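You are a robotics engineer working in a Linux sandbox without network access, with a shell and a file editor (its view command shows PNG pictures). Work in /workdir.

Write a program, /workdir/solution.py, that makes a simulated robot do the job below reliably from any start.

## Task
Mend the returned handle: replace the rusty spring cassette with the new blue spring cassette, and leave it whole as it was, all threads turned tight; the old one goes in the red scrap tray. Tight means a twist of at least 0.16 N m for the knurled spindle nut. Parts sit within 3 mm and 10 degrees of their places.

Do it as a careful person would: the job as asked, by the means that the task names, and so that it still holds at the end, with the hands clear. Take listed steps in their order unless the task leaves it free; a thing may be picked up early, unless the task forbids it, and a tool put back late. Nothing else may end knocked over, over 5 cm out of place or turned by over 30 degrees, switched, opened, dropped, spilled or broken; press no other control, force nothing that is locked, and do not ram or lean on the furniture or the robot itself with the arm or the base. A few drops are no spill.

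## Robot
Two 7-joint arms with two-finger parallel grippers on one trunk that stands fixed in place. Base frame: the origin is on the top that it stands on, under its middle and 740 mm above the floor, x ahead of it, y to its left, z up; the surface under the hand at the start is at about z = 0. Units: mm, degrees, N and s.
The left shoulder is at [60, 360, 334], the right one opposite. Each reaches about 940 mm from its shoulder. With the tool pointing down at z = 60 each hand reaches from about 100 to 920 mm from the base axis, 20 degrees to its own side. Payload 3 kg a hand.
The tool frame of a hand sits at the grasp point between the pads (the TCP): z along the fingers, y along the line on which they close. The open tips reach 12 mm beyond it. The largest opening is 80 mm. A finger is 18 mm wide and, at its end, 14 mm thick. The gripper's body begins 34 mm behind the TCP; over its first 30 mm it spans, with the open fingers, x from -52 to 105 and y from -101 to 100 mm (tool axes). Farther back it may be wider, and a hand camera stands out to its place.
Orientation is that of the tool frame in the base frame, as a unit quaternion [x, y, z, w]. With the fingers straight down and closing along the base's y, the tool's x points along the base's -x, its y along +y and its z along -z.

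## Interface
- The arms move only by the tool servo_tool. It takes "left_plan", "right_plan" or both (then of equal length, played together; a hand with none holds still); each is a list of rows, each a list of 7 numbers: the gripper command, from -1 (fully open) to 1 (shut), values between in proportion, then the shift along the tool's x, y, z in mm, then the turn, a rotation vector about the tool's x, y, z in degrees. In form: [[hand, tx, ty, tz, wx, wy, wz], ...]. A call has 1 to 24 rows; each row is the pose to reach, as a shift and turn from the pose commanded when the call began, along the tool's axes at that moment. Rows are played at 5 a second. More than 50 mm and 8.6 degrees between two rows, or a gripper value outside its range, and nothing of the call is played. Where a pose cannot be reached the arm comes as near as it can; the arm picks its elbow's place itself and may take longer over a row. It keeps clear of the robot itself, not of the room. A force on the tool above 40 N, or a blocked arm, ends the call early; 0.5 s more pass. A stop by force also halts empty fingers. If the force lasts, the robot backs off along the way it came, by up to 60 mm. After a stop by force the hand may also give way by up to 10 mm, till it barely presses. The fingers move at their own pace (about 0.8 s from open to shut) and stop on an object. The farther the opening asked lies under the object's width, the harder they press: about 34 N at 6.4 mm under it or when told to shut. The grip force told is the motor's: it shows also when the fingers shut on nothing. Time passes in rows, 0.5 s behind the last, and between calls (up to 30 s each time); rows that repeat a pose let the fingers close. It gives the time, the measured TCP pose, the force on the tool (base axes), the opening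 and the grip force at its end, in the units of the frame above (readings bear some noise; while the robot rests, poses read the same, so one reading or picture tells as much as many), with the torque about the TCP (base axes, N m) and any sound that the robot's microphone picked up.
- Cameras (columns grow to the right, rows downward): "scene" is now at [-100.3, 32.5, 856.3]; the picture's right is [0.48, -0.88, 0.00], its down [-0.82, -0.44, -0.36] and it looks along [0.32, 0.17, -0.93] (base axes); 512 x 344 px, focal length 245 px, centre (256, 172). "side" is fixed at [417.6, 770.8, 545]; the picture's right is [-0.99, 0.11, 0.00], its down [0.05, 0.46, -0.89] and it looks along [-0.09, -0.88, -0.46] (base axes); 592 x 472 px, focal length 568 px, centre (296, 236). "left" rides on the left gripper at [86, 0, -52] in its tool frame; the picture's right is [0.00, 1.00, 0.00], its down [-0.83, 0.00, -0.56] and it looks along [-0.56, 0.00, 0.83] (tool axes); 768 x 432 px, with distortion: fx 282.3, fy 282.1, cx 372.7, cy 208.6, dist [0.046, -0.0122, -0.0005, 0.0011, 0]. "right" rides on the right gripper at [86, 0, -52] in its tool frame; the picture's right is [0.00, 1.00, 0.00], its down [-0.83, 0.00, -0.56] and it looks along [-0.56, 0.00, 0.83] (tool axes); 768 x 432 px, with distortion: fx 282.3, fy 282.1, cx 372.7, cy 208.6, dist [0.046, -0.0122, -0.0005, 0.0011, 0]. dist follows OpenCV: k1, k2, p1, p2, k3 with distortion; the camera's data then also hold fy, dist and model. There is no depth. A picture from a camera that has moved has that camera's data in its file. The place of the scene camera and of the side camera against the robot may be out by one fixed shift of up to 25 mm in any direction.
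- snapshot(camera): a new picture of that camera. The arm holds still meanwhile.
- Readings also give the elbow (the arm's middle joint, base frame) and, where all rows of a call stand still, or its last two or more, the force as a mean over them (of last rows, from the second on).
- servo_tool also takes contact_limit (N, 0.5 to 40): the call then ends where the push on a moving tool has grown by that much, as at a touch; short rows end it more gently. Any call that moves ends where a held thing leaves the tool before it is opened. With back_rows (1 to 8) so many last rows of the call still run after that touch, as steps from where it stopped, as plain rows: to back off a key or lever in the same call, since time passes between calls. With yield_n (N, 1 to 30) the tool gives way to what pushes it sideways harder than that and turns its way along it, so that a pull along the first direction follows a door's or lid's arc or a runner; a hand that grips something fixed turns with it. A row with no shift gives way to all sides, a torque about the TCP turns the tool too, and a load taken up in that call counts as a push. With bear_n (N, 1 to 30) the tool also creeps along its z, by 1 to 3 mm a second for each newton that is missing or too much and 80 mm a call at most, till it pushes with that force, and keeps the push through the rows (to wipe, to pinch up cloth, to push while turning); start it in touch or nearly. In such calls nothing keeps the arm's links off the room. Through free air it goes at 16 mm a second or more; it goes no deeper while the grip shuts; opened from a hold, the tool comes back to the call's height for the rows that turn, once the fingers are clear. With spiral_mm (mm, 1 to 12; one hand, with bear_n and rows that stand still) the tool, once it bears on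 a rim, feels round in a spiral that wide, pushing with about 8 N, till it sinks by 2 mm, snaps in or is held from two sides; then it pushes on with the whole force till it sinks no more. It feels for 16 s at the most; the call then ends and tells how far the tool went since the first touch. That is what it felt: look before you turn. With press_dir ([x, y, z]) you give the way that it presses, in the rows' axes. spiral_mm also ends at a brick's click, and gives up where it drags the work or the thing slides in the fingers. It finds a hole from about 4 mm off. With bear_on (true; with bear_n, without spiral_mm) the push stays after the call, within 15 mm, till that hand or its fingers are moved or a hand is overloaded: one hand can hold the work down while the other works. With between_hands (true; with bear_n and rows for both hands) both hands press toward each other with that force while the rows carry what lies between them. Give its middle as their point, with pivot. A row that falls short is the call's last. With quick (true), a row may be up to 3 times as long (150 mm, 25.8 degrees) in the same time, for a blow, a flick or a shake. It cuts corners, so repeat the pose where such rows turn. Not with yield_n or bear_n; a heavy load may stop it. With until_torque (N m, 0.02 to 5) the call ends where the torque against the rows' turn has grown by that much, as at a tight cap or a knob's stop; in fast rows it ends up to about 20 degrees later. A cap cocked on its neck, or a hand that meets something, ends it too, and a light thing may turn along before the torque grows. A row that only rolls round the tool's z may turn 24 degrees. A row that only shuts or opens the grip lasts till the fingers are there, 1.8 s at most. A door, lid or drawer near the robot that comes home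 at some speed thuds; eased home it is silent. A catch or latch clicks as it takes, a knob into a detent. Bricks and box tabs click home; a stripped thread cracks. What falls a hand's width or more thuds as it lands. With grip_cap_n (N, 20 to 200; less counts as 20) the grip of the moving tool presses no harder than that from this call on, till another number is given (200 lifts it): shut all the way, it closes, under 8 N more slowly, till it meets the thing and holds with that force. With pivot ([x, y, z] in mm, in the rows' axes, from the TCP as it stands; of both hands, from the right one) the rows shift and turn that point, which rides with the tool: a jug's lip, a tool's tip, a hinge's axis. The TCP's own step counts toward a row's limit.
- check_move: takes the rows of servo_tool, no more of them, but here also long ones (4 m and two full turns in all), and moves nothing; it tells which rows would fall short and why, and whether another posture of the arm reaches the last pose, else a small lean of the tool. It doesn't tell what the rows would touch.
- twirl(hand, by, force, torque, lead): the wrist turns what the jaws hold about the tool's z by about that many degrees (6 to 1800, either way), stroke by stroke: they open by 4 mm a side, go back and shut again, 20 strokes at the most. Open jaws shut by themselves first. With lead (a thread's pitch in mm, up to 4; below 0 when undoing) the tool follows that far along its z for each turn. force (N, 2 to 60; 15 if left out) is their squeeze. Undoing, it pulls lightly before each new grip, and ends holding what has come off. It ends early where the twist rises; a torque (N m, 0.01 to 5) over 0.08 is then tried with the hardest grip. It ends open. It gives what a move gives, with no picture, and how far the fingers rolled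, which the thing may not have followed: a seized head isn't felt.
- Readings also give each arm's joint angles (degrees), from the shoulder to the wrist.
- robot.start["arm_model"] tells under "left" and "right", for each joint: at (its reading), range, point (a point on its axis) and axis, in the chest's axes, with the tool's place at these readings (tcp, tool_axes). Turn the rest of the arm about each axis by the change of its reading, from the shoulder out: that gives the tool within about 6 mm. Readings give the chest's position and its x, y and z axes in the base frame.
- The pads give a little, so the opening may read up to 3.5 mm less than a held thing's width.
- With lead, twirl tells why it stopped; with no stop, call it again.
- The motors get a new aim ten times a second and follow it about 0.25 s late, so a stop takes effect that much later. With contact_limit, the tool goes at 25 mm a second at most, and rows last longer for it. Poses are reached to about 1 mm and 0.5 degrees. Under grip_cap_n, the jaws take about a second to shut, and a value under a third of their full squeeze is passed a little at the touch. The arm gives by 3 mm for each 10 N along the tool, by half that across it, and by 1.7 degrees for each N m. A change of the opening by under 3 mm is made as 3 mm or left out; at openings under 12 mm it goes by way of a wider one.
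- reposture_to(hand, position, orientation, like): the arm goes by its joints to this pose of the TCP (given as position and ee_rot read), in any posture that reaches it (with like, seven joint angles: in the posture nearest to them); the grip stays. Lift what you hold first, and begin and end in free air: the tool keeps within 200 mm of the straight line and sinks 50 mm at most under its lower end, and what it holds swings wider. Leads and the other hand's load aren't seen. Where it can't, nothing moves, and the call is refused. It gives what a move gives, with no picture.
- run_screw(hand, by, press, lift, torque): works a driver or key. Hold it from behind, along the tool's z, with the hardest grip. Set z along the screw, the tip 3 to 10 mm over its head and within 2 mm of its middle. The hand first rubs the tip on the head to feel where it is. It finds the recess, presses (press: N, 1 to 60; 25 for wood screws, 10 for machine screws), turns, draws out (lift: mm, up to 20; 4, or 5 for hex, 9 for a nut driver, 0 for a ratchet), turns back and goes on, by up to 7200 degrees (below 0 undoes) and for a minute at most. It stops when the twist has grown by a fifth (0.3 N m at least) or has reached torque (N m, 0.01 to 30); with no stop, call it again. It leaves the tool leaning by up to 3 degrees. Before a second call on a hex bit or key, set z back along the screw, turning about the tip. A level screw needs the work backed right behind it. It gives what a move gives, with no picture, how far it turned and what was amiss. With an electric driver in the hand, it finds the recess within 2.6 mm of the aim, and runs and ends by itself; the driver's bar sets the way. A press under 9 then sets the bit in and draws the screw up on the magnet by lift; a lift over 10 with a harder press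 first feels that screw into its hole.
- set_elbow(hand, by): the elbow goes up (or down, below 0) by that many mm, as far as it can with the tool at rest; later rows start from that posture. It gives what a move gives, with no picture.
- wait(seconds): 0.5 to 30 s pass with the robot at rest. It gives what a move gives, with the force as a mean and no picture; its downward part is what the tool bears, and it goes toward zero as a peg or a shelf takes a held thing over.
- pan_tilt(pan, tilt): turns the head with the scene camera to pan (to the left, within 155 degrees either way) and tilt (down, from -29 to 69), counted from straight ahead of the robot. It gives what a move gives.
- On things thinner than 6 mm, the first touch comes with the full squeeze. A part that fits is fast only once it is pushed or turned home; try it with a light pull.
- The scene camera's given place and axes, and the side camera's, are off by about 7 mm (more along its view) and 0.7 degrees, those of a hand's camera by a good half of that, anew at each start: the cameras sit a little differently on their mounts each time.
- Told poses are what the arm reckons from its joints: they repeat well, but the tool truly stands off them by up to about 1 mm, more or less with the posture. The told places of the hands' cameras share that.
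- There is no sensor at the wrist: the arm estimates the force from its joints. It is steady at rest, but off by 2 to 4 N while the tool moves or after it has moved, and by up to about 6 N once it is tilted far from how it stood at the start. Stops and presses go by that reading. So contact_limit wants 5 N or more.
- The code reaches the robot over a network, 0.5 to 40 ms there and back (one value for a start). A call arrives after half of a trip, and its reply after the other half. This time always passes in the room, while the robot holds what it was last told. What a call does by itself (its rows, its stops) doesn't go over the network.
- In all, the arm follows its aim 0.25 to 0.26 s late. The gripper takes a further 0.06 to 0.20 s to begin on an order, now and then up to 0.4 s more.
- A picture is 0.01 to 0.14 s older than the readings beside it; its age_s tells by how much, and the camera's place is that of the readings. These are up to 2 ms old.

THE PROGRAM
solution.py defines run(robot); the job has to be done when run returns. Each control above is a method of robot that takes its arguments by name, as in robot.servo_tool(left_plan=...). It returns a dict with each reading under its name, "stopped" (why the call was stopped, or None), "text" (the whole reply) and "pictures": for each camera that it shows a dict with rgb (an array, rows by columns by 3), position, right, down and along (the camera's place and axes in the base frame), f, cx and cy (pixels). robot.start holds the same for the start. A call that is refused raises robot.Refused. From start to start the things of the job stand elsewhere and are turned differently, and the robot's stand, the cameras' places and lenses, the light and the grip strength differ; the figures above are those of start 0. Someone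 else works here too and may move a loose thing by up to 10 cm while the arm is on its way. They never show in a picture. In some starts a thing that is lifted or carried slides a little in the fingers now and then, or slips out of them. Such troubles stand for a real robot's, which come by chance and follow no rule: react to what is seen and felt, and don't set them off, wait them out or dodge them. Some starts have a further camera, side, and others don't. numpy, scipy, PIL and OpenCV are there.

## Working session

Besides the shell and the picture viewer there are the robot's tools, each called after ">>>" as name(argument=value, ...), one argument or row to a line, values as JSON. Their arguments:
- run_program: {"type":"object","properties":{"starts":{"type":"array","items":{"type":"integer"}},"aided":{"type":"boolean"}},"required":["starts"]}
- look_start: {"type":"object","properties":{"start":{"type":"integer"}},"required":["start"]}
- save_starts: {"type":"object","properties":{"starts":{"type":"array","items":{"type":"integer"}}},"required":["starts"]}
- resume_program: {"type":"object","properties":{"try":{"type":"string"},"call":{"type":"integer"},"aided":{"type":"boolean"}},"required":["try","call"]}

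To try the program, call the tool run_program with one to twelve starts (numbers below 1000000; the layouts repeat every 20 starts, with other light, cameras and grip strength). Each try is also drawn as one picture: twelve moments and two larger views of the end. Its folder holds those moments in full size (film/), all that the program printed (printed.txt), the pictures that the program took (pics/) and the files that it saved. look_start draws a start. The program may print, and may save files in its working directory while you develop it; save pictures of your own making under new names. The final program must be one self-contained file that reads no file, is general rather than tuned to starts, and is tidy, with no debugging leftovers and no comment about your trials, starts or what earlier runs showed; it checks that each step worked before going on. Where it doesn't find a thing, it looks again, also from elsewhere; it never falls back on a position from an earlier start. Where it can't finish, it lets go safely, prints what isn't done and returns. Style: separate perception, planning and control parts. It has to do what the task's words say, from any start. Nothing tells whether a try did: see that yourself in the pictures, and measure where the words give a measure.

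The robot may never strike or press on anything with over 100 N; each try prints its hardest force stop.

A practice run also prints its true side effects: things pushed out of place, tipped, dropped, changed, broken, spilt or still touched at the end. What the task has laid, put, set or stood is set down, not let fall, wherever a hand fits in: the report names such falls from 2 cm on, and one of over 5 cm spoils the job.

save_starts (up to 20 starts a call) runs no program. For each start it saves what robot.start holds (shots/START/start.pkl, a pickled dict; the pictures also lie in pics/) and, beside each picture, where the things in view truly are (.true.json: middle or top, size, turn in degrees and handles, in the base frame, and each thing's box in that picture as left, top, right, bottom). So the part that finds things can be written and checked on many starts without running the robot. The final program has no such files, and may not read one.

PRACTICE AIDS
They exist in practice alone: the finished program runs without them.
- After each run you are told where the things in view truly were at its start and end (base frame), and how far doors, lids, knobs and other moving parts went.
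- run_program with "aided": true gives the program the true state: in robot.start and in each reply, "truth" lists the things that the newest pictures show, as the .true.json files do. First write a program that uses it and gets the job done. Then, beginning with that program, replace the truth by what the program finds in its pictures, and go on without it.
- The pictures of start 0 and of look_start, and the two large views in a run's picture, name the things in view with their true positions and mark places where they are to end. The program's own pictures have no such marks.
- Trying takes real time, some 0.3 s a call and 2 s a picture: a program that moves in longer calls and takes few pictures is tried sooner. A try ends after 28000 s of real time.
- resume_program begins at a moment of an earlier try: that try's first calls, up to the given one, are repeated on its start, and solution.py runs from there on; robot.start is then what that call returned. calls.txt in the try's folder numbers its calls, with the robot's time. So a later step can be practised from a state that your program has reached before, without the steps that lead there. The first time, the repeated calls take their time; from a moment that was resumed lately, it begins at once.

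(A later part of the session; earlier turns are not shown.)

```bash
cd /workdir && cat src/b_perception.py
```

```text
# ======================================================================================
# Perception
# ======================================================================================

SEEN = 0.5                                      # the share of its outline by which a part counts as seen


class View:
    """One picture of a hand camera: colour channels, and where points of the room lie in it."""

    def __init__(self, picture, mount_error):
        rgb = picture["rgb"].astype(np.float32)
        middle = rgb[: rgb.shape[0] * 2 // 3].reshape(-1, 3)[::5]
        plain = middle[middle.sum(1) > np.percentile(middle.sum(1), 45)]
        cast = np.median(plain / (plain.mean(1, keepdims=True) + 1), axis=0)
        rgb = cv2.GaussianBlur(rgb / (cast * np.median(plain.mean(1)) + 1), (0, 0), 0.6)
        r, g, b = np.moveaxis(rgb, 2, 0)
        grey = (r + g + b) / 3
        self.rgb = rgb
        self.channels = np.dstack([np.sqrt(grey), b - r, (r + g) / 2 - b, 1.5 * (r - g), (g - b) / (grey + 0.1)])
        axes = np.array([picture["right"], picture["down"], picture["along"]], float).T
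        self.told = np.eye(4)
        self.told[:3, :3] = Rotation.from_matrix(axes).as_matrix()
        self.told[:3, 3] = picture["position"]
        self.lens = picture["f"], picture.get("fy", picture["f"]), picture["cx"], picture["cy"]
        self.distortion = np.array(picture.get("dist", np.zeros(5)), float)
        self.correct(mount_error)

    def correct(self, mount_error):
        """Allow for how the camera sits on the hand: a shift and a turn from its told pose."""
        self.pose = self.told @ shift(*mount_error[:3]) @ turn(*mount_error[3:])
        self.place = self.pose[:3, 3]
        self.aim = self.place - self.pose[:3, 2] * self.place[2] / min(self.pose[2, 2], -0.3)

    def project(self, points):
        """The pixels (column, row) at which the points are seen."""
        local = (points - self.place) @ self.pose[:3, :3]
        depth = np.maximum(local[..., 2], 1.0)
        x, y = np.clip(local[..., 0] / depth, -1.6, 1.6), np.clip(local[..., 1] / depth, -1.2, 1.2)
        k1, k2, p1, p2, k3 = self.distortion
        r2 = x * x + y * y
        stretch = 1 + r2 * (k1 + r2 * (k2 + r2 * k3))
        fx, fy, cx, cy = self.lens
        return np.stack([cx + fx * (x * stretch + 2 * p1 * x * y + p2 * (r2 + 2 * x * x)),
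                         cy + fy * (y * stretch + 2 * p2 * x * y + p1 * (r2 + 2 * y * y))], axis=-1)

    def inside(self, pixels):
        rows, columns = self.channels.shape[:2]
        u, v = pixels[..., 0], pixels[..., 1]
        return (u >= 1) & (u < columns - 2) & (v >= 1) & (v < rows - 2)

    def sample(self, pixels, channel):
        """Interpolated values of the given channels; outside the picture those of its border."""
        rows, columns = self.channels.shape[:2]
        u, v = np.clip(pixels[..., 0], 0, columns - 1.001), np.clip(pixels[..., 1], 0, rows - 1.001)
        i, j = v.astype(int), u.astype(int)
        a, b, c = v - i, u - j, self.channels
        return ((c[i, j, channel] * (1 - b) + c[i, j + 1, channel] * b) * (1 - a)
                + (c[i + 1, j, channel] * (1 - b) + c[i + 1, j + 1, channel] * b) * a)

    def pixel_size(self, points):
        return np.linalg.norm(points - self.place, axis=-1) / self.lens[0]

    def seen_edges(self, outline, pose, offsets=0.0):
        """Places and normals of an outline's edges; a wall that faces the camera ends at its foot."""
        normals = outline[:, 3:5] @ pose[:3, :2].T
        points = carry(pose, outline[:, :3]) + offsets
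        facing = ((self.place - points) * normals).sum(-1) > 0
        return points - (facing * outline[:, 5])[..., None] * pose[:3, 2], normals


def contrast(view, outline, points, normals, width, plain=0.15):
    """How well (up to 1) the picture shows each of the outline's edges, for sets of their places and normals.

    A step as large as plain counts nearly in full. One that may go either way must stand out from the grain inside.
    """
    channel, sign = outline[:, 6].astype(int), outline[:, 7]
    across = normals * np.maximum(width, view.pixel_size(points))[..., None]
    outside = view.project(points + across)
    inner = view.sample(view.project(points - across), channel)
    step = inner - view.sample(outside, channel)
    grain = 0 if sign.all() else inner - view.sample(view.project(points - 2.2 * across), channel)
    return np.tanh(np.where(sign == 0, np.abs(step) - np.abs(grain), step * sign) / plain) * view.inside(outside)


def by_score(found):
    return found[1]


def batches(rows):
    return np.array_split(rows, len(rows) // 1500 + 1)


def contrast_scores(view, outline, pose, offsets, width=1.2):
    """How well the outline fits the picture with its pose moved by each of the offsets."""
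    return np.concatenate([contrast(view, outline, *view.seen_edges(outline, pose, batch[:, None]), width).mean(1)
                           for batch in batches(offsets)])


def best_turn(view, outline, pose, yaws, offsets, width=1.2):
    """The best of the pose's variants, turned by the yaws and moved by the offsets, with its score."""
    table = np.array([contrast_scores(view, outline, pose @ turn(0, 0, yaw), offsets, width) for yaw in yaws])
    i, j = np.unravel_index(table.argmax(), table.shape)
    return shift(*offsets[j]) @ pose @ turn(0, 0, yaws[i]), table[i, j]


def find_edges(view, outline, pose, reach):
    """For each edge point: the pixel of the strongest fitting edge across it, its normal, its strength."""
    points, normals = view.seen_edges(outline, pose)
    pixels = view.project(points)
    along = view.project(points + 0.5 * np.cross(pose[:3, 2], normals)) - pixels
    across = np.c_[-along[:, 1], along[:, 0]] / (np.linalg.norm(along, axis=1, keepdims=True) + 1e-9)
    across *= np.sign(((view.project(points + 0.5 * normals) - pixels) * across).sum(1))[:, None]
    steps = np.arange(-reach - 3, reach + 3.01, 0.25)
    profile = view.sample(pixels[:, None] + steps[:, None] * across[:, None], outline[:, 6:7].astype(int))
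    fall = -gaussian_filter1d(profile, 2.5, axis=1, order=1, mode="nearest") * 12
    fall = np.where(outline[:, 7:8] == 0, np.abs(fall), fall * outline[:, 7:8])
    peak = (fall > np.roll(fall, 1, 1)) & (fall >= np.roll(fall, -1, 1)) & (np.abs(steps) <= reach)
    best = np.argmax(fall * peak * (1 - 0.4 * (steps / reach) ** 2), axis=1).clip(1, len(steps) - 2)
    before, strength, after = (fall[np.arange(len(best)), best + k] for k in (-1, 0, 1))
    place = steps[best] + 0.125 * (before - after) / np.minimum(before - 2 * strength + after, -1e-9)
    found = peak[np.arange(len(best)), best] & view.inside(pixels)
    return pixels + np.where(found, place, 0)[:, None] * across, across, np.where(found, strength, 0)


def fit_edges(views, outline, pose_of, spread, reaches=(3, 2, 1.5), faint=0.04):
    """Fit parameters, each expected within its spread of zero, so that the outline lies on the edges.

    Returns the parameters and the share of the outline that then lies on an edge.
    """
    spread = np.array(spread, float)
    values = np.zeros(len(spread))

    def misses(values):
        pose = pose_of(values)
        return np.concatenate([((view.project(view.seen_edges(outline, pose)[0]) - pixels) * across).sum(1)
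                               for view, (pixels, across, _) in zip(views, edges)])

    for reach in reaches:
        pose = pose_of(values)
        edges = [find_edges(view, outline, pose, reach) for view in views]
        strength = np.concatenate([edge[2] for edge in edges])
        weight = np.clip(strength / (3 * faint), 0, 1) * (strength > faint)
        scale = reach / 4

        def residuals(values):
            miss = misses(values)
            return np.r_[weight * np.sign(miss) * np.sqrt(np.log1p((miss / scale) ** 2)), values / spread]

        values = least_squares(residuals, values, x_scale=spread, max_nfev=25).x
    return values, float(np.mean((np.abs(misses(values)) < 1.0) & (strength > faint)))


def fit_level(views, outline, pose, **options):
    """Refine the place and yaw of a thing whose height is known."""
    def pose_of(v):
        return shift(v[0], v[1], 0) @ pose @ turn(0, 0, v[2])

    values, share = fit_edges(views, outline, pose_of, (5, 5, 10), **options)
    return pose_of(values), share


def peaks(offsets, scores, count, spacing):
    """The best few offsets that lie apart from one another."""
    scores, chosen = scores.copy(), []
    while len(chosen) < count and np.isfinite(scores.max()):
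        chosen.append(offsets[scores.argmax()])
        scores[np.linalg.norm(offsets - chosen[-1], axis=1) < spacing] = -np.inf
    return chosen


def find_part(view, part, near, span, allowed=None):
    """The part's pose, standing at the height of the pose near and within span of it, and the fit's share."""
    step = float(np.clip(view.pixel_size(near[:3, 3]) * 1.5, 1.2, 2.2))
    offsets = grid(span, span, step)
    offsets = offsets[view.inside(view.project(near[:3, 3] + offsets + [0, 0, part.height]))]
    if allowed is not None and len(offsets):
        offsets = offsets[allowed(near[:3, 3] + offsets)]
    if not len(offsets):
        return near, 0.0
    scores = contrast_scores(view, part.rings[::2], near, offsets)
    yaws = np.arange(0, 360, 6.0) if part.keyed else [0.0]
    tries = [best_turn(view, part.outline, shift(*offset) @ near, yaws, grid(step, step, step / 2))
             for offset in peaks(offsets, scores, 3, part.radius / 2)]
    pose, share = fit_level([view], part.outline, max(tries, key=by_score)[0])
    return (pose if part.keyed else frame(pose[:3, 3], heading(near))), share


def find_on_spindle(view, part, handle):
    """The part's pose on the spindle, at its seat or caught higher up, and the fit's share.

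    The nut's rim is faint and as wide as the cam under it, so half of its share is that it hides the cam's brass.
    """
    def at(height):
        yaws = np.arange(0, 360, 5.0) if part.keyed else [0.0]
        pose, _ = best_turn(view, part.outline, raised(handle, height), yaws, grid(1, 1, 1))
        values, share = fit_edges([view], part.outline, lambda v: shift(*v[:3]) @ pose @ turn(0, 0, v[3]),
                                  (0.4, 0.4, 0.4, 10))
        return frame(raised(handle, height)[:3, 3], heading(pose) + values[3] * part.keyed), share

    pose, share = max(map(at, part.rests), key=lambda found: found[1] + 0.1 * (found[0][2, 3] == part.seat))
    if part is NUT:
        share = (share + likely(view, NUT, carry(pose, ring(8, 0, LIGHT, 0, 12)[:, :3])).mean()) / 2
    return pose, share


def likely(view, part, points):
    """Which of the points are in the picture and have the part's colour there; for the grey nut, also some detail."""
    pixels, scale = view.project(points), 1 / view.pixel_size(view.aim)
    seen = view.inside(pixels)
    u, v = (pixels * seen[:, None]).round().astype(int).T
    smooth = cv2.GaussianBlur(view.rgb, (0, 0), 4 * scale)
    if part is NUT:
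        seen &= cv2.GaussianBlur(np.abs(view.rgb - smooth).mean(-1), (0, 0), 6 * scale)[v, u] > 0.028
    r, g, b = smooth[v, u].T
    hue, saturation = np.degrees(np.arctan2(g - b, r - g)), np.hypot(g - b, r - g) / ((r + g + b) / 3 + 0.1)
    least_hue, most_hue, least, most = part.tint
    return seen & (least_hue <= hue) & (hue <= most_hue) & (least <= saturation) & (saturation <= most)


def unchanged(pairs, points):
    """Which of the points have nothing new round them, by pairs of earlier and later pictures from the same places."""
    patches, seen, changed = points[:, None] + grid(8, 8, 4), np.zeros(len(points)), np.zeros(len(points))
    for before, after in pairs:
        old, new = (view.sample(view.project(patches), LIGHT) for view in (before, after))
        inside = after.inside(after.project(points))
        seen += inside
        changed += inside & ((new - old).std(1) > 0.025 + 0.25 * old.std(1))
    return (seen >= 3) & (changed < 2)


def nut_scores(view, middles, turned, squareness, contour):
    """The nut mirrors what is round it and has a faint contour, so its dark bore and its knurl count as well."""
    ribs = [ring(NUT.radius, z, LIGHT, 0, 17, skip=120)[:, :3] * [-1, 1, 1] for z in (-1.5, 1.5)]
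    spots = np.vstack([*ribs, ring(6.3, 6, LIGHT, 0, 8)[:, :3], [0, 0, 5.5]])
    pixels = view.project(middles + spots @ turned)
    light = view.sample(pixels, LIGHT)
    grey = np.abs(view.sample(pixels, BLUE)) < 0.25 * (light ** 2 + 0.1)
    lower, upper, face, centre = np.split(light, [17, 34, 42], axis=1)
    along = np.abs(upper - lower)
    knurl = np.tanh((np.abs(np.diff(lower + upper)) - along[:, 1:] - along[:, :-1]) / 0.08).mean(1)
    darker = np.tanh((face - centre) / 0.15)
    bore = (darker.mean(1) + darker.min(1)) / 2
    scores = np.average([contour, knurl, bore], axis=0, weights=[
        np.full(len(bore), 1.5), 1.5 * (1 - squareness ** 2), np.clip(3 * squareness - 0.3, 0, 1)])
    greyness = np.where(squareness > 0.75, grey[:, 34:42].mean(1), grey[:, :34].mean(1))
    return scores * (1 + greyness) / 2 * view.inside(pixels).all(1)


def lie_scores(view, part, lies, width):
    """How well the part fits the picture for each way to lie: a row of its middle and the direction of its axis.

    Half of the score is that of the worst of the four sides, so that a bar or a corner won't pass for the part.
    """
    edges, on_face = np.vstack(part.body), np.repeat([False, True], [len(some) for some in part.body])
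    middles, axes = lies[:, None, :3], lies[:, None, 3:]
    rays = unit(view.place - middles)
    squareness = (rays * axes).sum(-1, keepdims=True)
    z = np.where(squareness < 0, -axes, axes)
    y = unit(np.cross(z, rays))
    turned = np.concatenate([np.cross(y, z), y, z], axis=1)
    points, normals = middles + (edges[:, :3] - [0, 0, part.height / 2]) @ turned, edges[:, 3:5] @ turned[:, :2]
    points -= ((((view.place - points) * normals).sum(-1) > 0) * edges[:, 5])[..., None] * z
    outward = unit((np.abs(squareness) + 0.05) * normals - (normals * rays).sum(-1, keepdims=True) * z)
    values = contrast(view, edges, points, outward, width, plain=0.05)
    if part is NUT:
        return nut_scores(view, middles, turned, np.abs(squareness[:, 0, 0]), values[:, ~on_face].mean(1))
    weights = np.where(on_face, np.minimum(1, 2 * np.abs(squareness[..., 0])), 1)
    ways = outward @ np.concatenate([y, -y, np.cross(y, rays), np.cross(rays, y)], axis=1).swapaxes(1, 2)
    sides = np.maximum(ways, 0) ** 4 * ~on_face[:, None]
    return ((values * weights).sum(1) / weights.sum(1) + ((values[..., None] * sides).sum(1) / sides.sum(1)).min(1)) / 2


def mean_lie_scores(views, part, lies, width):
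    return np.concatenate([np.mean([lie_scores(view, part, batch, width) for view in views], axis=0)
                           for batch in batches(lies)])


def refine_lie(views, part, lies, floor):
    """Vary the best of the ways to lie ever more finely. Returns the pose that fits best, and its score.

    No lie sinks into the floor, and one that rests on it, flat or on the rim, is preferred to one that leans.
    """
    chance = np.random.default_rng(0)
    spread = np.array([0.4, 0.4, 0.4 if len(views) > 1 else 0.1, 0.05, 0.05, 0.05])
    for width in (3.0, 2.5, 2.0, 1.6, 1.3, 1.0, 0.8, 0.8):
        resting = lies.copy()
        resting[:, 3:] *= np.where(np.abs(lies[:, 5:]) > 0.7, [0, 0, 1], [1, 1, 0])
        resting[:, 2] = 0
        kept = []
        for family in (resting, lies):
            family[:, 3:] = unit(family[:, 3:])
            family[:, 2] = np.maximum(family[:, 2], floor(family[:, :3]) + part.middle_height(family[:, 5]))
            scores = mean_lie_scores(views, part, family, width)
            kept.append((family[np.argsort(-scores)[:20]], scores.max()))
        best = np.vstack([family for family, _ in kept])
        lies = np.vstack([best, np.repeat(best, 15, axis=0) + chance.normal(size=(15 * len(best), 6)) * width * spread])
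    (lie, *_), score = kept[int(kept[1][1] > kept[0][1] + 0.08)]
    axis = lie[3:] * (-1 if lie[5] < 0 else 1)
    slope = np.degrees(np.arctan2(np.hypot(*axis[:2]), axis[2]))
    return frame(lie[:3], bearing(axis)) @ turn(0, slope, 0) @ shift(0, 0, -part.height / 2), score


def find_fallen(views, part, places, floor):
    """How the part may lie, flat, leaning or on its side, at any of the places: a few poses with their scores."""
    places = places[np.mean([likely(view, part, places + [0, 0, part.middle_height(0.9)]) for view in views], 0) >= 0.5]
    if not len(places):
        return []
    axes = [(turn(0, 0, yaw) @ turn(0, slope, 0))[:3, 2]
            for slope, yaws in ((0, [0]), (45, range(0, 360, 45)), (90, range(0, 180, 15))) for yaw in yaws]
    lies = np.vstack([np.c_[places + [0, 0, part.middle_height(axis[2])], np.tile(axis, (len(places), 1))]
                      for axis in axes])
    scores, levels = mean_lie_scores(views, part, lies, 2.5), floor(lies[:, :3])
    found = [refine_lie(views, part, lies[np.linalg.norm(lies[:, :3] - middle, axis=1) < 10], floor)
             for level in set(levels) for middle in peaks(lies[levels == level, :3], scores[levels == level], 3, 15)]
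    return sorted(found, key=by_score, reverse=True)


@dataclass
class Sighting:
    """How a part that was lost seems to lie. From a sureness of 1 on it is plainly known."""
    sureness: float = 0.0
    pose: np.ndarray = None
    flat: bool = False          # on the spindle or on something else that is known


def sight_part(views, part, near, room):
    """What close views from several sides show of a part near that place."""
    places = room.resting_places(part, near, 18)
    found = find_fallen(views, part, np.vstack([places, places + [0, 0, 8]]), room.floor_for(part))
    if not found:
        return Sighting()
    pose, sureness = found[0][0], found[0][1] / part.plain
    if tilt(pose) > 15:
        return Sighting(sureness, pose)
    level = frame(part.middle(pose) - [0, 0, part.height / 2])
    above_floor = level[2, 3] - room.floor(level[None, :3, 3])[0]
    if apart(level, room.handle) < 4:
        fits = [find_on_spindle(views[-1], part, room.handle)]
    elif abs(above_floor) < 2:
        fits = [find_part(view, part, raised(level, -above_floor), 3) for view in views]
    else:
        return Sighting(sureness, level)
    share = np.median([share for _, share in fits])
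    if share > SEEN + 0.15 and sureness > 0.7:
        return Sighting(max(1, sureness), fits[0][0], True)
    return Sighting(sureness, fits[0][0], True) if share > SEEN and tilt(pose) < 1 else Sighting(sureness, level)


def upside_down(view, part, pose):
    """Whether a part that lies flat shows its underside. It takes a close and slanted view to tell."""
    if part.telltale is None:
        return False
    radius, channel, sign, underneath = part.telltale
    near_arc = ring(radius, part.height, channel, sign, 15, skip=135)
    strength = find_edges(view, near_arc, frame(pose[:3, 3], bearing(pose[:3, 3] - view.place)), 2.5)[2]
    return (np.median(strength) > 0.15) == underneath


def colour_blobs(view, channel, least, height, area_range):
    """Level patches of a colour at a height, of about the given area, as poses with y along their length."""
    colour = view.channels[..., channel] / (view.rgb.mean(-1) + 0.15)
    mask = cv2.morphologyEx((colour > least).astype(np.uint8), cv2.MORPH_CLOSE, np.ones((3, 3), np.uint8))
    fx, fy, cx, cy = view.lens
    matrix = np.array([[fx, 0, cx], [0, fy, cy], [0, 0, 1.0]])
    found = []
    for contour in cv2.findContours(mask, cv2.RETR_EXTERNAL, cv2.CHAIN_APPROX_SIMPLE)[0]:
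        flat = cv2.undistortPoints(contour.astype(np.float64), matrix, view.distortion)[:, 0]
        rays = np.c_[flat, np.ones(len(flat))] @ view.pose[:3, :3].T
        if len(rays) < 4 or rays[:, 2].max() > -0.2:
            continue
        points = view.place + rays * ((height - view.place[2]) / rays[:, 2:])
        (x, y), (width, length), angle = cv2.minAreaRect(points[:, :2].astype(np.float32))
        if area_range[0] < width * length < area_range[1]:
            found.append(frame((x, y, 0), wrap(2 * (angle + (90 if width > length else 0))) / 2))
    return found


def find_handle(view):
    """The handle in its holder, found by its yellow label and the cup next to that; None if it isn't seen."""
    tries = []
    for label, way in itertools.product(colour_blobs(view, YELLOW, 0.45, PLATE_TOP, (550, 1400)), (0, 180)):
        pose, score = max((best_turn(view, HOLDER, label @ turn(0, 0, way + yaw) @ shift(0, -60, 0), [0.0],
                                     grid(4, 4, 2), 3.0) for yaw in range(-8, 9, 2)), key=by_score)
        if best_turn(view, CUP_TOP, pose, [0.0], grid(8, 8, 2), 3.0)[1] > 0.25:
            tries.append((pose, score))
    pose, score = max(tries, key=by_score, default=(None, 0))
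    return fit_level([view], HOLDER, pose)[0] if score > 0.5 else None


def find_tray(view, last=None):
    """The red tray, where it was last or elsewhere; None if it isn't seen."""
    guesses = colour_blobs(view, RED, 0.6, 20, (13000, 26000)) + ([] if last is None else [last])
    tries = [fit_level([view], TRAY, tray, reaches=(10, 5, 2.5)) for tray in guesses]
    pose, share = max(tries, key=by_score, default=(None, 0))
    return pose if share > 0.4 else None


def find_leaflet(views, handle):
    """The leaflet that stands behind the handle, found by its print; None if it isn't seen."""
    patches = [(np.c_[np.zeros(14), np.tile(np.linspace(left, right, 7), 2), np.repeat([bottom + 2, top - 2], 7)],
                np.full(14, shade)) for left, right, bottom, top, shade in LEAFLET_PRINT]
    spots = carry(LEAFLET_SLOPE, np.vstack([patch[0] for patch in patches]))
    shades = np.concatenate([patch[1] for patch in patches])

    def scores(pose, offsets):
        total = 0.0
        for view in views:
            pixels = view.project(carry(pose, spots) + offsets[:, None])
            seen = view.inside(pixels)
            light = np.minimum(view.sample(pixels, LIGHT), 1.1)
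            count = seen.sum(1, keepdims=True) + 1e-6
            light = (light - (light * seen).sum(1, keepdims=True) / count) * seen
            total = total + (light * shades).sum(1) / np.sqrt(((light ** 2).sum(1) + 0.3) * len(shades))
        return total / len(views)

    pose, score = handle @ shift(200, 0, 0), 0.0
    for offsets, yaws in ((grid(144, 240, 12), np.arange(-32, 33, 4)), (grid(12, 12, 3), np.arange(-4, 5))):
        table = np.array([scores(pose @ turn(0, 0, yaw), offsets) for yaw in yaws])
        i, j = np.unravel_index(table.argmax(), table.shape)
        pose, score = shift(*offsets[j]) @ pose @ turn(0, 0, yaws[i]), table[i, j]
    return pose if score > 0.35 else None


def calibrate(views, handle):
    """From close views of the handle from several sides: the camera's mount error and the handle's pose."""
    label = np.array([[0, 60, PLATE_TOP]])
    seen = [view.project(carry(best_turn(view, PLATE, handle, [0.0], grid(14, 14, 1))[0], label)) for view in views]
    spread = np.array([4, 4, 4, 0.4, 0.4, 0.4, 10, 10, 2])

    def pose_of(values):
        for view in views:
            view.correct(values[:6])
        return shift(*values[6:8], 0) @ handle @ turn(0, 0, values[8])

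    def label_misses(values):
        middle = carry(pose_of(values), label)
        return np.r_[np.ravel([view.project(middle) - pixel for view, pixel in zip(views, seen)]) / 2, values / spread]

    rough = least_squares(label_misses, np.zeros(9)).x
    values, share = fit_edges(views, PLATE, lambda values: pose_of(rough + values), spread, reaches=(6, 3, 2, 1.5))
    return (rough + values)[:6], pose_of(rough + values), share
```

```bash
cd /workdir && sed -n 1,330p src/c_planning.py
```

```text
# ======================================================================================
# Planning
# ======================================================================================

HOVER = 75.0                                    # the hand looks at its work from this far back
DRAWN_IN = np.array([0.0, -30, 0, 140, 0, 70, 0])
CLOSEST = 3.0                                   # least gap between the arm and the room
ELBOW_ROOM = 24.0                               # the robot keeps its arms this much farther apart
RELAY = 4.0                                     # what it costs to set a part down and take it anew
SWEEP = 4.0                                     # what it costs to take a part from aside
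WIDEST = 80.0
MEETING = (400.0, 0.0, 420.0)                   # where one hand passes a part to the other
OTHER = {"left": "right", "right": "left"}
FINGER_BALLS, FOREARM_BALLS = 16, 13
LEANS = (0, 10, -10, 20, -20, 30, 40)
EVERY_WAY = np.arange(0, 360, 15)
CAMERA_PLACE, CAMERA_AXIS = np.array([86.0, 0, -52]), np.array([-0.56, 0, 0.83])
STRAIGHT_DOWN = 34                              # the lean at which the camera looks straight down


def part_balls(part):
    """Balls (x, y, z, radius) that cover a part, in its frame."""
    size = min(part.height / 2, 7.0)
    angles = np.radians(np.arange(0, 360, 30))
    rim = (part.radius - size + 2) * np.c_[np.cos(angles), np.sin(angles)]
    spots = [*rim, (0, 0), (part.reach - size, 0)]
    return np.array([(x, y, z, size) for x, y in spots for z in (size, part.height - size)])


def hand_balls(opening):
    """Balls (x, y, z, radius) that cover the hand, in the tool frame; those of the fingers come first."""
    half = opening / 2
    fingers = [(x, s * (half + y), z, r) for s in (-1, 1) for x in (-3, 3)
               for y, z, r in ((7, 5, 7), (8, -6, 8), (14, -18, 10), (20, -28, 11))]
    body = [(x, y, z, 16) for x in (-15, 15) for y in np.linspace(-86, 86, 8) for z in (-50, -78, -106)]
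    block = [(-45, y, z, 9) for y in (-9, 9) for z in (-41, -62)]
    camera = [(86, 0, -52, 21), (66, 0, -74, 11), (46, 0, -90, 11)]
    wrist = [(0, 0, z, 48) for z in (-135, -175, -215)]
    return np.array(fingers + body + block + camera + wrist, float)


class Chain:
    """The kinematics of one arm. Its methods take stacks of postures, in degrees."""

    def __init__(self, model, chest):
        self.zero = np.array(model["at"], float)
        self.low, self.high = np.array(model["range"], float).T
        self.points = carry(chest, np.array(model["point"], float))
        self.axes = np.array(model["axis"], float) @ chest[:3, :3].T
        self.axes /= np.linalg.norm(self.axes, axis=1, keepdims=True)
        self.tool = chest @ shift(*model["tcp"])
        self.tool[:3, :3] = chest[:3, :3] @ Rotation.from_matrix(np.transpose(model["tool_axes"])).as_matrix()
        self.shoulder = self.points[1]

    def forward(self, joints):
        """The tool's poses, and a point on and the direction of each joint's axis."""
        joints = np.atleast_2d(joints)
        link, points, axes = np.tile(np.eye(4), (len(joints), 1, 1)), [], []
        for point, axis, angles in zip(self.points, self.axes, (joints - self.zero).T):
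            points.append(link[:, :3, :3] @ point + link[:, :3, 3])
            axes.append(link[:, :3, :3] @ axis)
            step = np.tile(np.eye(4), (len(joints), 1, 1))
            step[:, :3, :3] = Rotation.from_rotvec(np.outer(angles, axis), degrees=True).as_matrix()
            step[:, :3, 3] = point - step[:, :3, :3] @ point
            link = link @ step
        return link @ self.tool, np.stack(points, 1), np.stack(axes, 1)

    def usual_postures(self, tools, swivel=0.0):
        """Rough postures with the elbow up, from which to solve for the tool poses."""
        x, y = (tools[:, :2, 3] - 200 * tools[:, :2, 2] - self.shoulder[:2]).T
        facing = np.degrees(np.arctan2(y, x)) * self.axes[0, 2]
        joints = np.tile([0.0, 10, swivel, 130, 0, 40, 0], (len(tools), 1))
        joints[:, 0] = facing - swivel
        error = np.swapaxes(self.forward(joints)[0], 1, 2)[:, :3, :3] @ tools[:, :3, :3]
        roll = np.degrees(np.arctan2(error[:, 1, 0] - error[:, 0, 1], error[:, 0, 0] + error[:, 1, 1]))
        joints[:, 6] = roll * np.sign(self.axes[6] @ self.tool[:3, 2])
        return joints

    def solve(self, tools, joints):
        """Postures for the tool poses, near the given ones, and how far they keep from the joints' ends."""
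        joints, middle = np.array(joints, float), (self.low[6] + self.high[6]) / 2
        for _ in range(25):
            poses, points, axes = self.forward(joints)
            twist = Rotation.from_matrix(tools[:, :3, :3] @ np.swapaxes(poses[:, :3, :3], 1, 2)).as_rotvec()
            error = np.c_[(tools - poses)[:, :3, 3] / 300, twist]
            if np.abs(error).max() < 1e-4:
                break
            rates = np.concatenate([np.cross(axes, poses[:, None, :3, 3] - points) / 300, axes], axis=2)
            change = (rates @ np.linalg.solve(np.swapaxes(rates, 1, 2) @ rates + 1e-3 * np.eye(6),
                                              error[..., None]))[..., 0]
            joints += np.degrees(change * np.minimum(1, 0.4 / (np.abs(change).max(1, keepdims=True) + 1e-9)))
            joints[:, :6] = joints[:, :6].clip(self.low[:6], self.high[:6])
        joints[:, 6] = middle + wrap(joints[:, 6] - middle)
        slack = np.minimum(joints - self.low, self.high - joints).min(1)
        return joints, np.where(np.abs(error).max(1) < 2e-3, slack, -1.0)

    def roll_to_middle(self, joints):
        """The turn about the tool's z that brings the last joint to the middle of its range."""
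        return ((self.low[6] + self.high[6]) / 2 - joints[6]) * np.sign(self.axes[6] @ self.tool[:3, 2])

    def drawn_in(self, joints):
        """The posture with the hand high and near the shoulder, facing the same way."""
        return np.r_[joints[0] + joints[2], DRAWN_IN[1:6], joints[6]].clip(self.low + 5, self.high - 5)

    def parked(self, spot):
        """The posture with the hand out to the side, and the slim side of the shoulder toward a spot close by."""
        way = spot[:2] - self.shoulder[:2]
        facing = np.clip(bearing(way) * self.axes[0, 2], -40, 100) if np.linalg.norm(way) < 280 else 40
        return np.array([facing, -10, -50 - facing, 115, 0, 65, 0])

    def balls(self, joints):
        """The tool's poses, and the centres and radii of balls that cover the forearm and the upper arm."""
        poses, points, axes = self.forward(joints)
        shoulder, elbow, wrist = points[:, 1], points[:, 3], points[:, 5]
        forearm = axes[:, 4] * np.sign(((wrist - elbow) * axes[:, 4]).sum(1, keepdims=True))
        balls = [(wrist - back * forearm, radius) for back, radius in ((0, 55), (240, 60), (310, 60))]
        balls += [(wrist - back * forearm + s * out * axes[:, 5], radius) for s in (-1, 1)
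                  for back, out, radius in ((0, 78, 52), (60, 85, 42), (120, 70, 42), (180, 30, 55))]
        balls += [(elbow + s * 55 * axes[:, 3], 60) for s in (-1, 1)]
        balls += [(shoulder + share * (points[:, 2] - shoulder), 62) for share in (0.35, 0.7)]
        balls += [(shoulder + s * 72 * axes[:, 1], 60) for s in (-1, 1)]
        return poses, np.stack([centre for centre, _ in balls], 1), np.array([radius for _, radius in balls], float)

    def forearm(self, joints):
        """The centres and radii of the balls that cover the forearm."""
        _, centres, radii = self.balls(joints)
        return centres[:, :FOREARM_BALLS], radii[:FOREARM_BALLS]


def box(pose, x0, x1, y0, y1, z0, z1):
    middle = shift((x0 + x1) / 2, (y0 + y1) / 2, (z0 + z1) / 2)
    return inverse(pose @ middle), np.array([x1 - x0, y1 - y0, z1 - z0]) / 2, 0.0


def drum(pose, radius, z0, z1):
    return inverse(pose @ shift(0, 0, (z0 + z1) / 2)), np.array([radius, (z1 - z0) / 2]), 0.0


def ball(centre, radius):
    return shift(*-centre), np.zeros(3), radius


def top(solid):
    into, half, rounding = solid
    return inverse(into)[2, 3] + half[-1] + rounding


def gaps(solids, centres, radii):
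    """For each set of balls (n, k, 3): its least distance from the solids."""
    least = np.full(len(centres), np.inf)
    for into, half, rounding in solids:
        local = np.abs(centres @ into[:3, :3].T + into[:3, 3])
        if len(half) == 2:
            local = np.stack([np.hypot(local[..., 0], local[..., 1]), local[..., 2]], axis=-1)
        beyond = local - half
        distance = np.linalg.norm(np.maximum(beyond, 0), axis=-1) + np.minimum(beyond.max(-1), 0)
        least = np.minimum(least, (distance - rounding - radii).min(-1))
    return least


class Room:
    """What is known of the bench: the fixed things, and where the loose parts lie."""

    def __init__(self, chains):
        self.chains = chains
        self.handle = self.tray = self.leaflet = None
        self.parts = {}
        self.fallen = set()             # parts that lie askew or on other things
        self.upside_down = set()        # these have the poses that they seem to have
        self.make_way(np.zeros(3))

    def make_way(self, spot):
        """Choose for each arm how it waits while the other works at the spot."""
        self.parking = {side: chain.parked(spot) for side, chain in self.chains.items()}

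    def clamps(self):
        return [] if self.handle is None else [box(self.handle, -50, 50, y - 14, y + 14, 0, 94) for y in (-100, 100)]

    def trunk(self):
        """The robot's mast and the feet of its arms."""
        here = np.eye(4)
        solids = [drum(here, 48, 0, 85), box(here, -170, 78, -28, 28, 84, 108),
                  box(shift(-15, 0, 100) @ turn(0, -10, 0), -18, 18, -16, 16, 0, 800)]
        for chain in self.chains.values():
            foot = shift(*chain.shoulder[:2], 0)
            solids += [box(foot, -155, 0, -95, 95, 0, 100), drum(foot, 103, 0, 141), drum(foot, 64, 141, 390)]
        return solids

    def furniture(self):
        """The holder with the handle, the leaflet, the tray, and a zone to keep out of where they are unknown."""
        if self.handle is None:
            return [box(np.eye(4), 130, 1000, -700, 700, 0, 275)]
        solids = self.clamps() + [box(self.handle, *size) for size in (
            (-56, 56, -151, 151, 0, 8), (-36, 36, -124, 124, 0, PLATE_TOP - 1), (-80, 0, -13, 13, 0, 40),
            (-4, 4, -4, 4, 0, 110))]
        solids += [box(self.handle, 225, 800, -900, 900, 0, 140), box(self.handle, 385, 800, -900, 900, 0, 900)]
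        if self.leaflet is None:
            solids.append(box(self.handle @ shift(70, 0, 0) @ LEAFLET_SLOPE, 0, 300, -330, 330, 0, 310))
        else:
            solids += [box(self.leaflet @ LEAFLET_SLOPE, -6, 10, -215, 215, 0, 312),
                       box(self.leaflet, 40, 200, -215, 215, 0, 70)]
        if self.tray is not None:
            solids += [box(self.tray, *size, 0, 27) for size in (
                (-57, -50, -77, 77), (50, 57, -77, 77), (-57, 57, -77, -70), (-57, 57, 70, 77))]
        return solids

    def loose(self, without):
        return [drum(pose, part.reach, 0, part.height) for part, pose in self.parts.items() if part not in without]

    def parked_arm(self, working):
        chain = self.chains[OTHER[working]]
        _, centres, radii = chain.balls(self.parking[OTHER[working]])
        return ([ball(centre, radius + ELBOW_ROOM) for centre, radius in zip(centres[0], radii)]
                + [drum(shift(*chain.shoulder[:2], 0), 60 + ELBOW_ROOM, 140, 390)])

    def stacked(self):
        return [part for part, pose in self.parts.items() if self.handle is not None and apart(pose, self.handle) < 6]

    def over_handle(self, pose):
        return self.handle is not None and bool((np.abs((inverse(self.handle) @ pose)[:2, 3]) < (60, 130)).all())

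    def in_tray(self, part):
        return part in self.parts and self.floor(part.middle(self.parts[part])[None])[0] == TRAY_FLOOR

    def set_handle(self, handle):
        """Take a better pose for the handle, and with it for the parts on its spindle."""
        self.parts.update({part: handle @ inverse(self.handle) @ self.parts[part] for part in self.stacked()})
        self.handle = handle

    def floor(self, places):
        """The height of the bench, the tray, the holder or the handle's plate at each of the places (n, 3)."""
        heights = np.zeros(len(places))
        for pose, half, height in ((self.tray, (50, 70), TRAY_FLOOR), (self.handle, (55, 150), HOLDER_FOOT),
                                   (self.handle, (33, 120), PLATE_TOP)):
            heights[(np.abs(carry(inverse(pose), places)[:, :2]) < half).all(1)] = height
        return heights

    def floor_for(self, part):
        """The same with the other parts on it. The cup is hollow and goes over them."""
        def floor(places):
            heights = self.floor(places)
            for other, pose in self.parts.items() if part is not CUP else ():
                on_it = np.linalg.norm(places[:, :2] - pose[:2, 3], axis=1) < other.radius
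                heights = np.maximum(heights, on_it * (pose[2, 3] + other.height))
            return heights

        return floor

    def supported(self, part, places):
        """Which of the places (n, 3) are on the floor there, and not inside something that stands on the bench."""
        return (self.floor(places) == places[:, 2]) & ((places[:, 2] > 0) | self.open_bench(places, 2, [part]))

    def resting_places(self, part, spot, span):
        """The places round the spot where a fallen part may rest, and those on top of the stud."""
        step = min(part.radius / 4, 5)
        places = grid(span, span, step) + spot
        places[:, 2] = self.floor_for(part)(places)
        on_stud = grid(16, 16, step) + raised(self.handle, STUD_TOP)[:3, 3]
        return np.vstack([places[(places[:, 2] > 0) | self.open_bench(places, 2)],
                          on_stud[np.abs(on_stud - spot)[:, :2].max(1) <= span]])

    def open_bench(self, places, gap, without=()):
        """Which of the places (n, 3) have that much free bench round them."""
        solids = self.trunk() + self.furniture() + self.loose(without) + [box(self.tray, -57, 57, -77, 77, 0, 27)]
        return gaps(solids, places[:, None] * [1, 1, 0] + [0, 0, 6], gap) > 0


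@dataclass
class Goal:
    """The poses in which a part may end, and what each costs."""
    places: np.ndarray
    costs: np.ndarray
    kind: str = "bench"

    @classmethod
    def among(cls, kind, spots, costs, yaws):
        places = np.array([spot @ turn(0, 0, yaw) for spot in spots for yaw in yaws])
        return cls(places, np.repeat(np.array(costs, float), len(yaws)), kind)


@dataclass
class Leg:
    """One carry of a part: by which arm, with which grip (the tool's pose in the part's frame), and where to.

    In a tight place the wide open jaws come down aside of the part and sweep it to their middle.
    """
    side: str
    grip: np.ndarray
    aside: float
    opening: float
    goal: Goal
    cost: float

    def tool(self, pose):
        return pose @ self.grip @ shift(0, self.aside, 0)


class Planner:
    """Chooses arm, grip, places and ways that keep clear of the room."""

    def __init__(self, room):
        self.room = room
        self.shunned = {side: [] for side in room.chains}       # postures in which an arm was blocked
        self.shunned_places = []

    def shun(self, side, posture):
        self.shunned[side].append(posture)
        self.shunned_places.append(self.room.chains[side].forward(posture)[0][0, :3, 3] * [1, 1, 0])

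    def clearance(self, side, joints, opening, solids, load=None):
        """For each posture the gap between the arm, with its load (balls in the tool frame), and the solids."""
        chain = self.room.chains[side]
        hand = hand_balls(opening) if load is None else np.vstack([hand_balls(opening), load])
        return np.minimum(gaps(solids, carry(chain.forward(joints)[0], hand[:, :3]), hand[:, 3]),
                          gaps(solids, *chain.forearm(joints)))

    def stances(self, side, tools, opening, part=None, back=HOVER, margin=CLOSEST):
        """For each tool pose: what it costs to work there (inf if the arm can't), and the posture to look from."""
        room, chain = self.room, self.room.chains[side]
        solids = room.trunk() + room.parked_arm(side) + room.furniture() + room.loose([part])
        (fingers, body), hovers = np.split(hand_balls(opening), [FINGER_BALLS]), tools @ shift(0, 0, -back)
        if part is not None and opening > part.opening:
            fingers = np.vstack([hand_balls(width)[:FINGER_BALLS] for width in np.linspace(part.opening, opening, 3)])
        gap = np.min([gaps(solids, carry(tools @ shift(0, 0, -back * share), body[:, :3]), body[:, 3])
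                      for share in (0, 0.33, 0.67, 1)], axis=0)
        gap = np.minimum(gap, (carry(tools, body[:, :3])[..., 2] - body[:, 3]).min(1))
        finger_balls = carry(tools, fingers[:, :3])
        tips = (finger_balls[..., 2] - fingers[:, 3]).min()
        beside = [solid for solid in solids if top(solid) > tips + 2 - margin]
```

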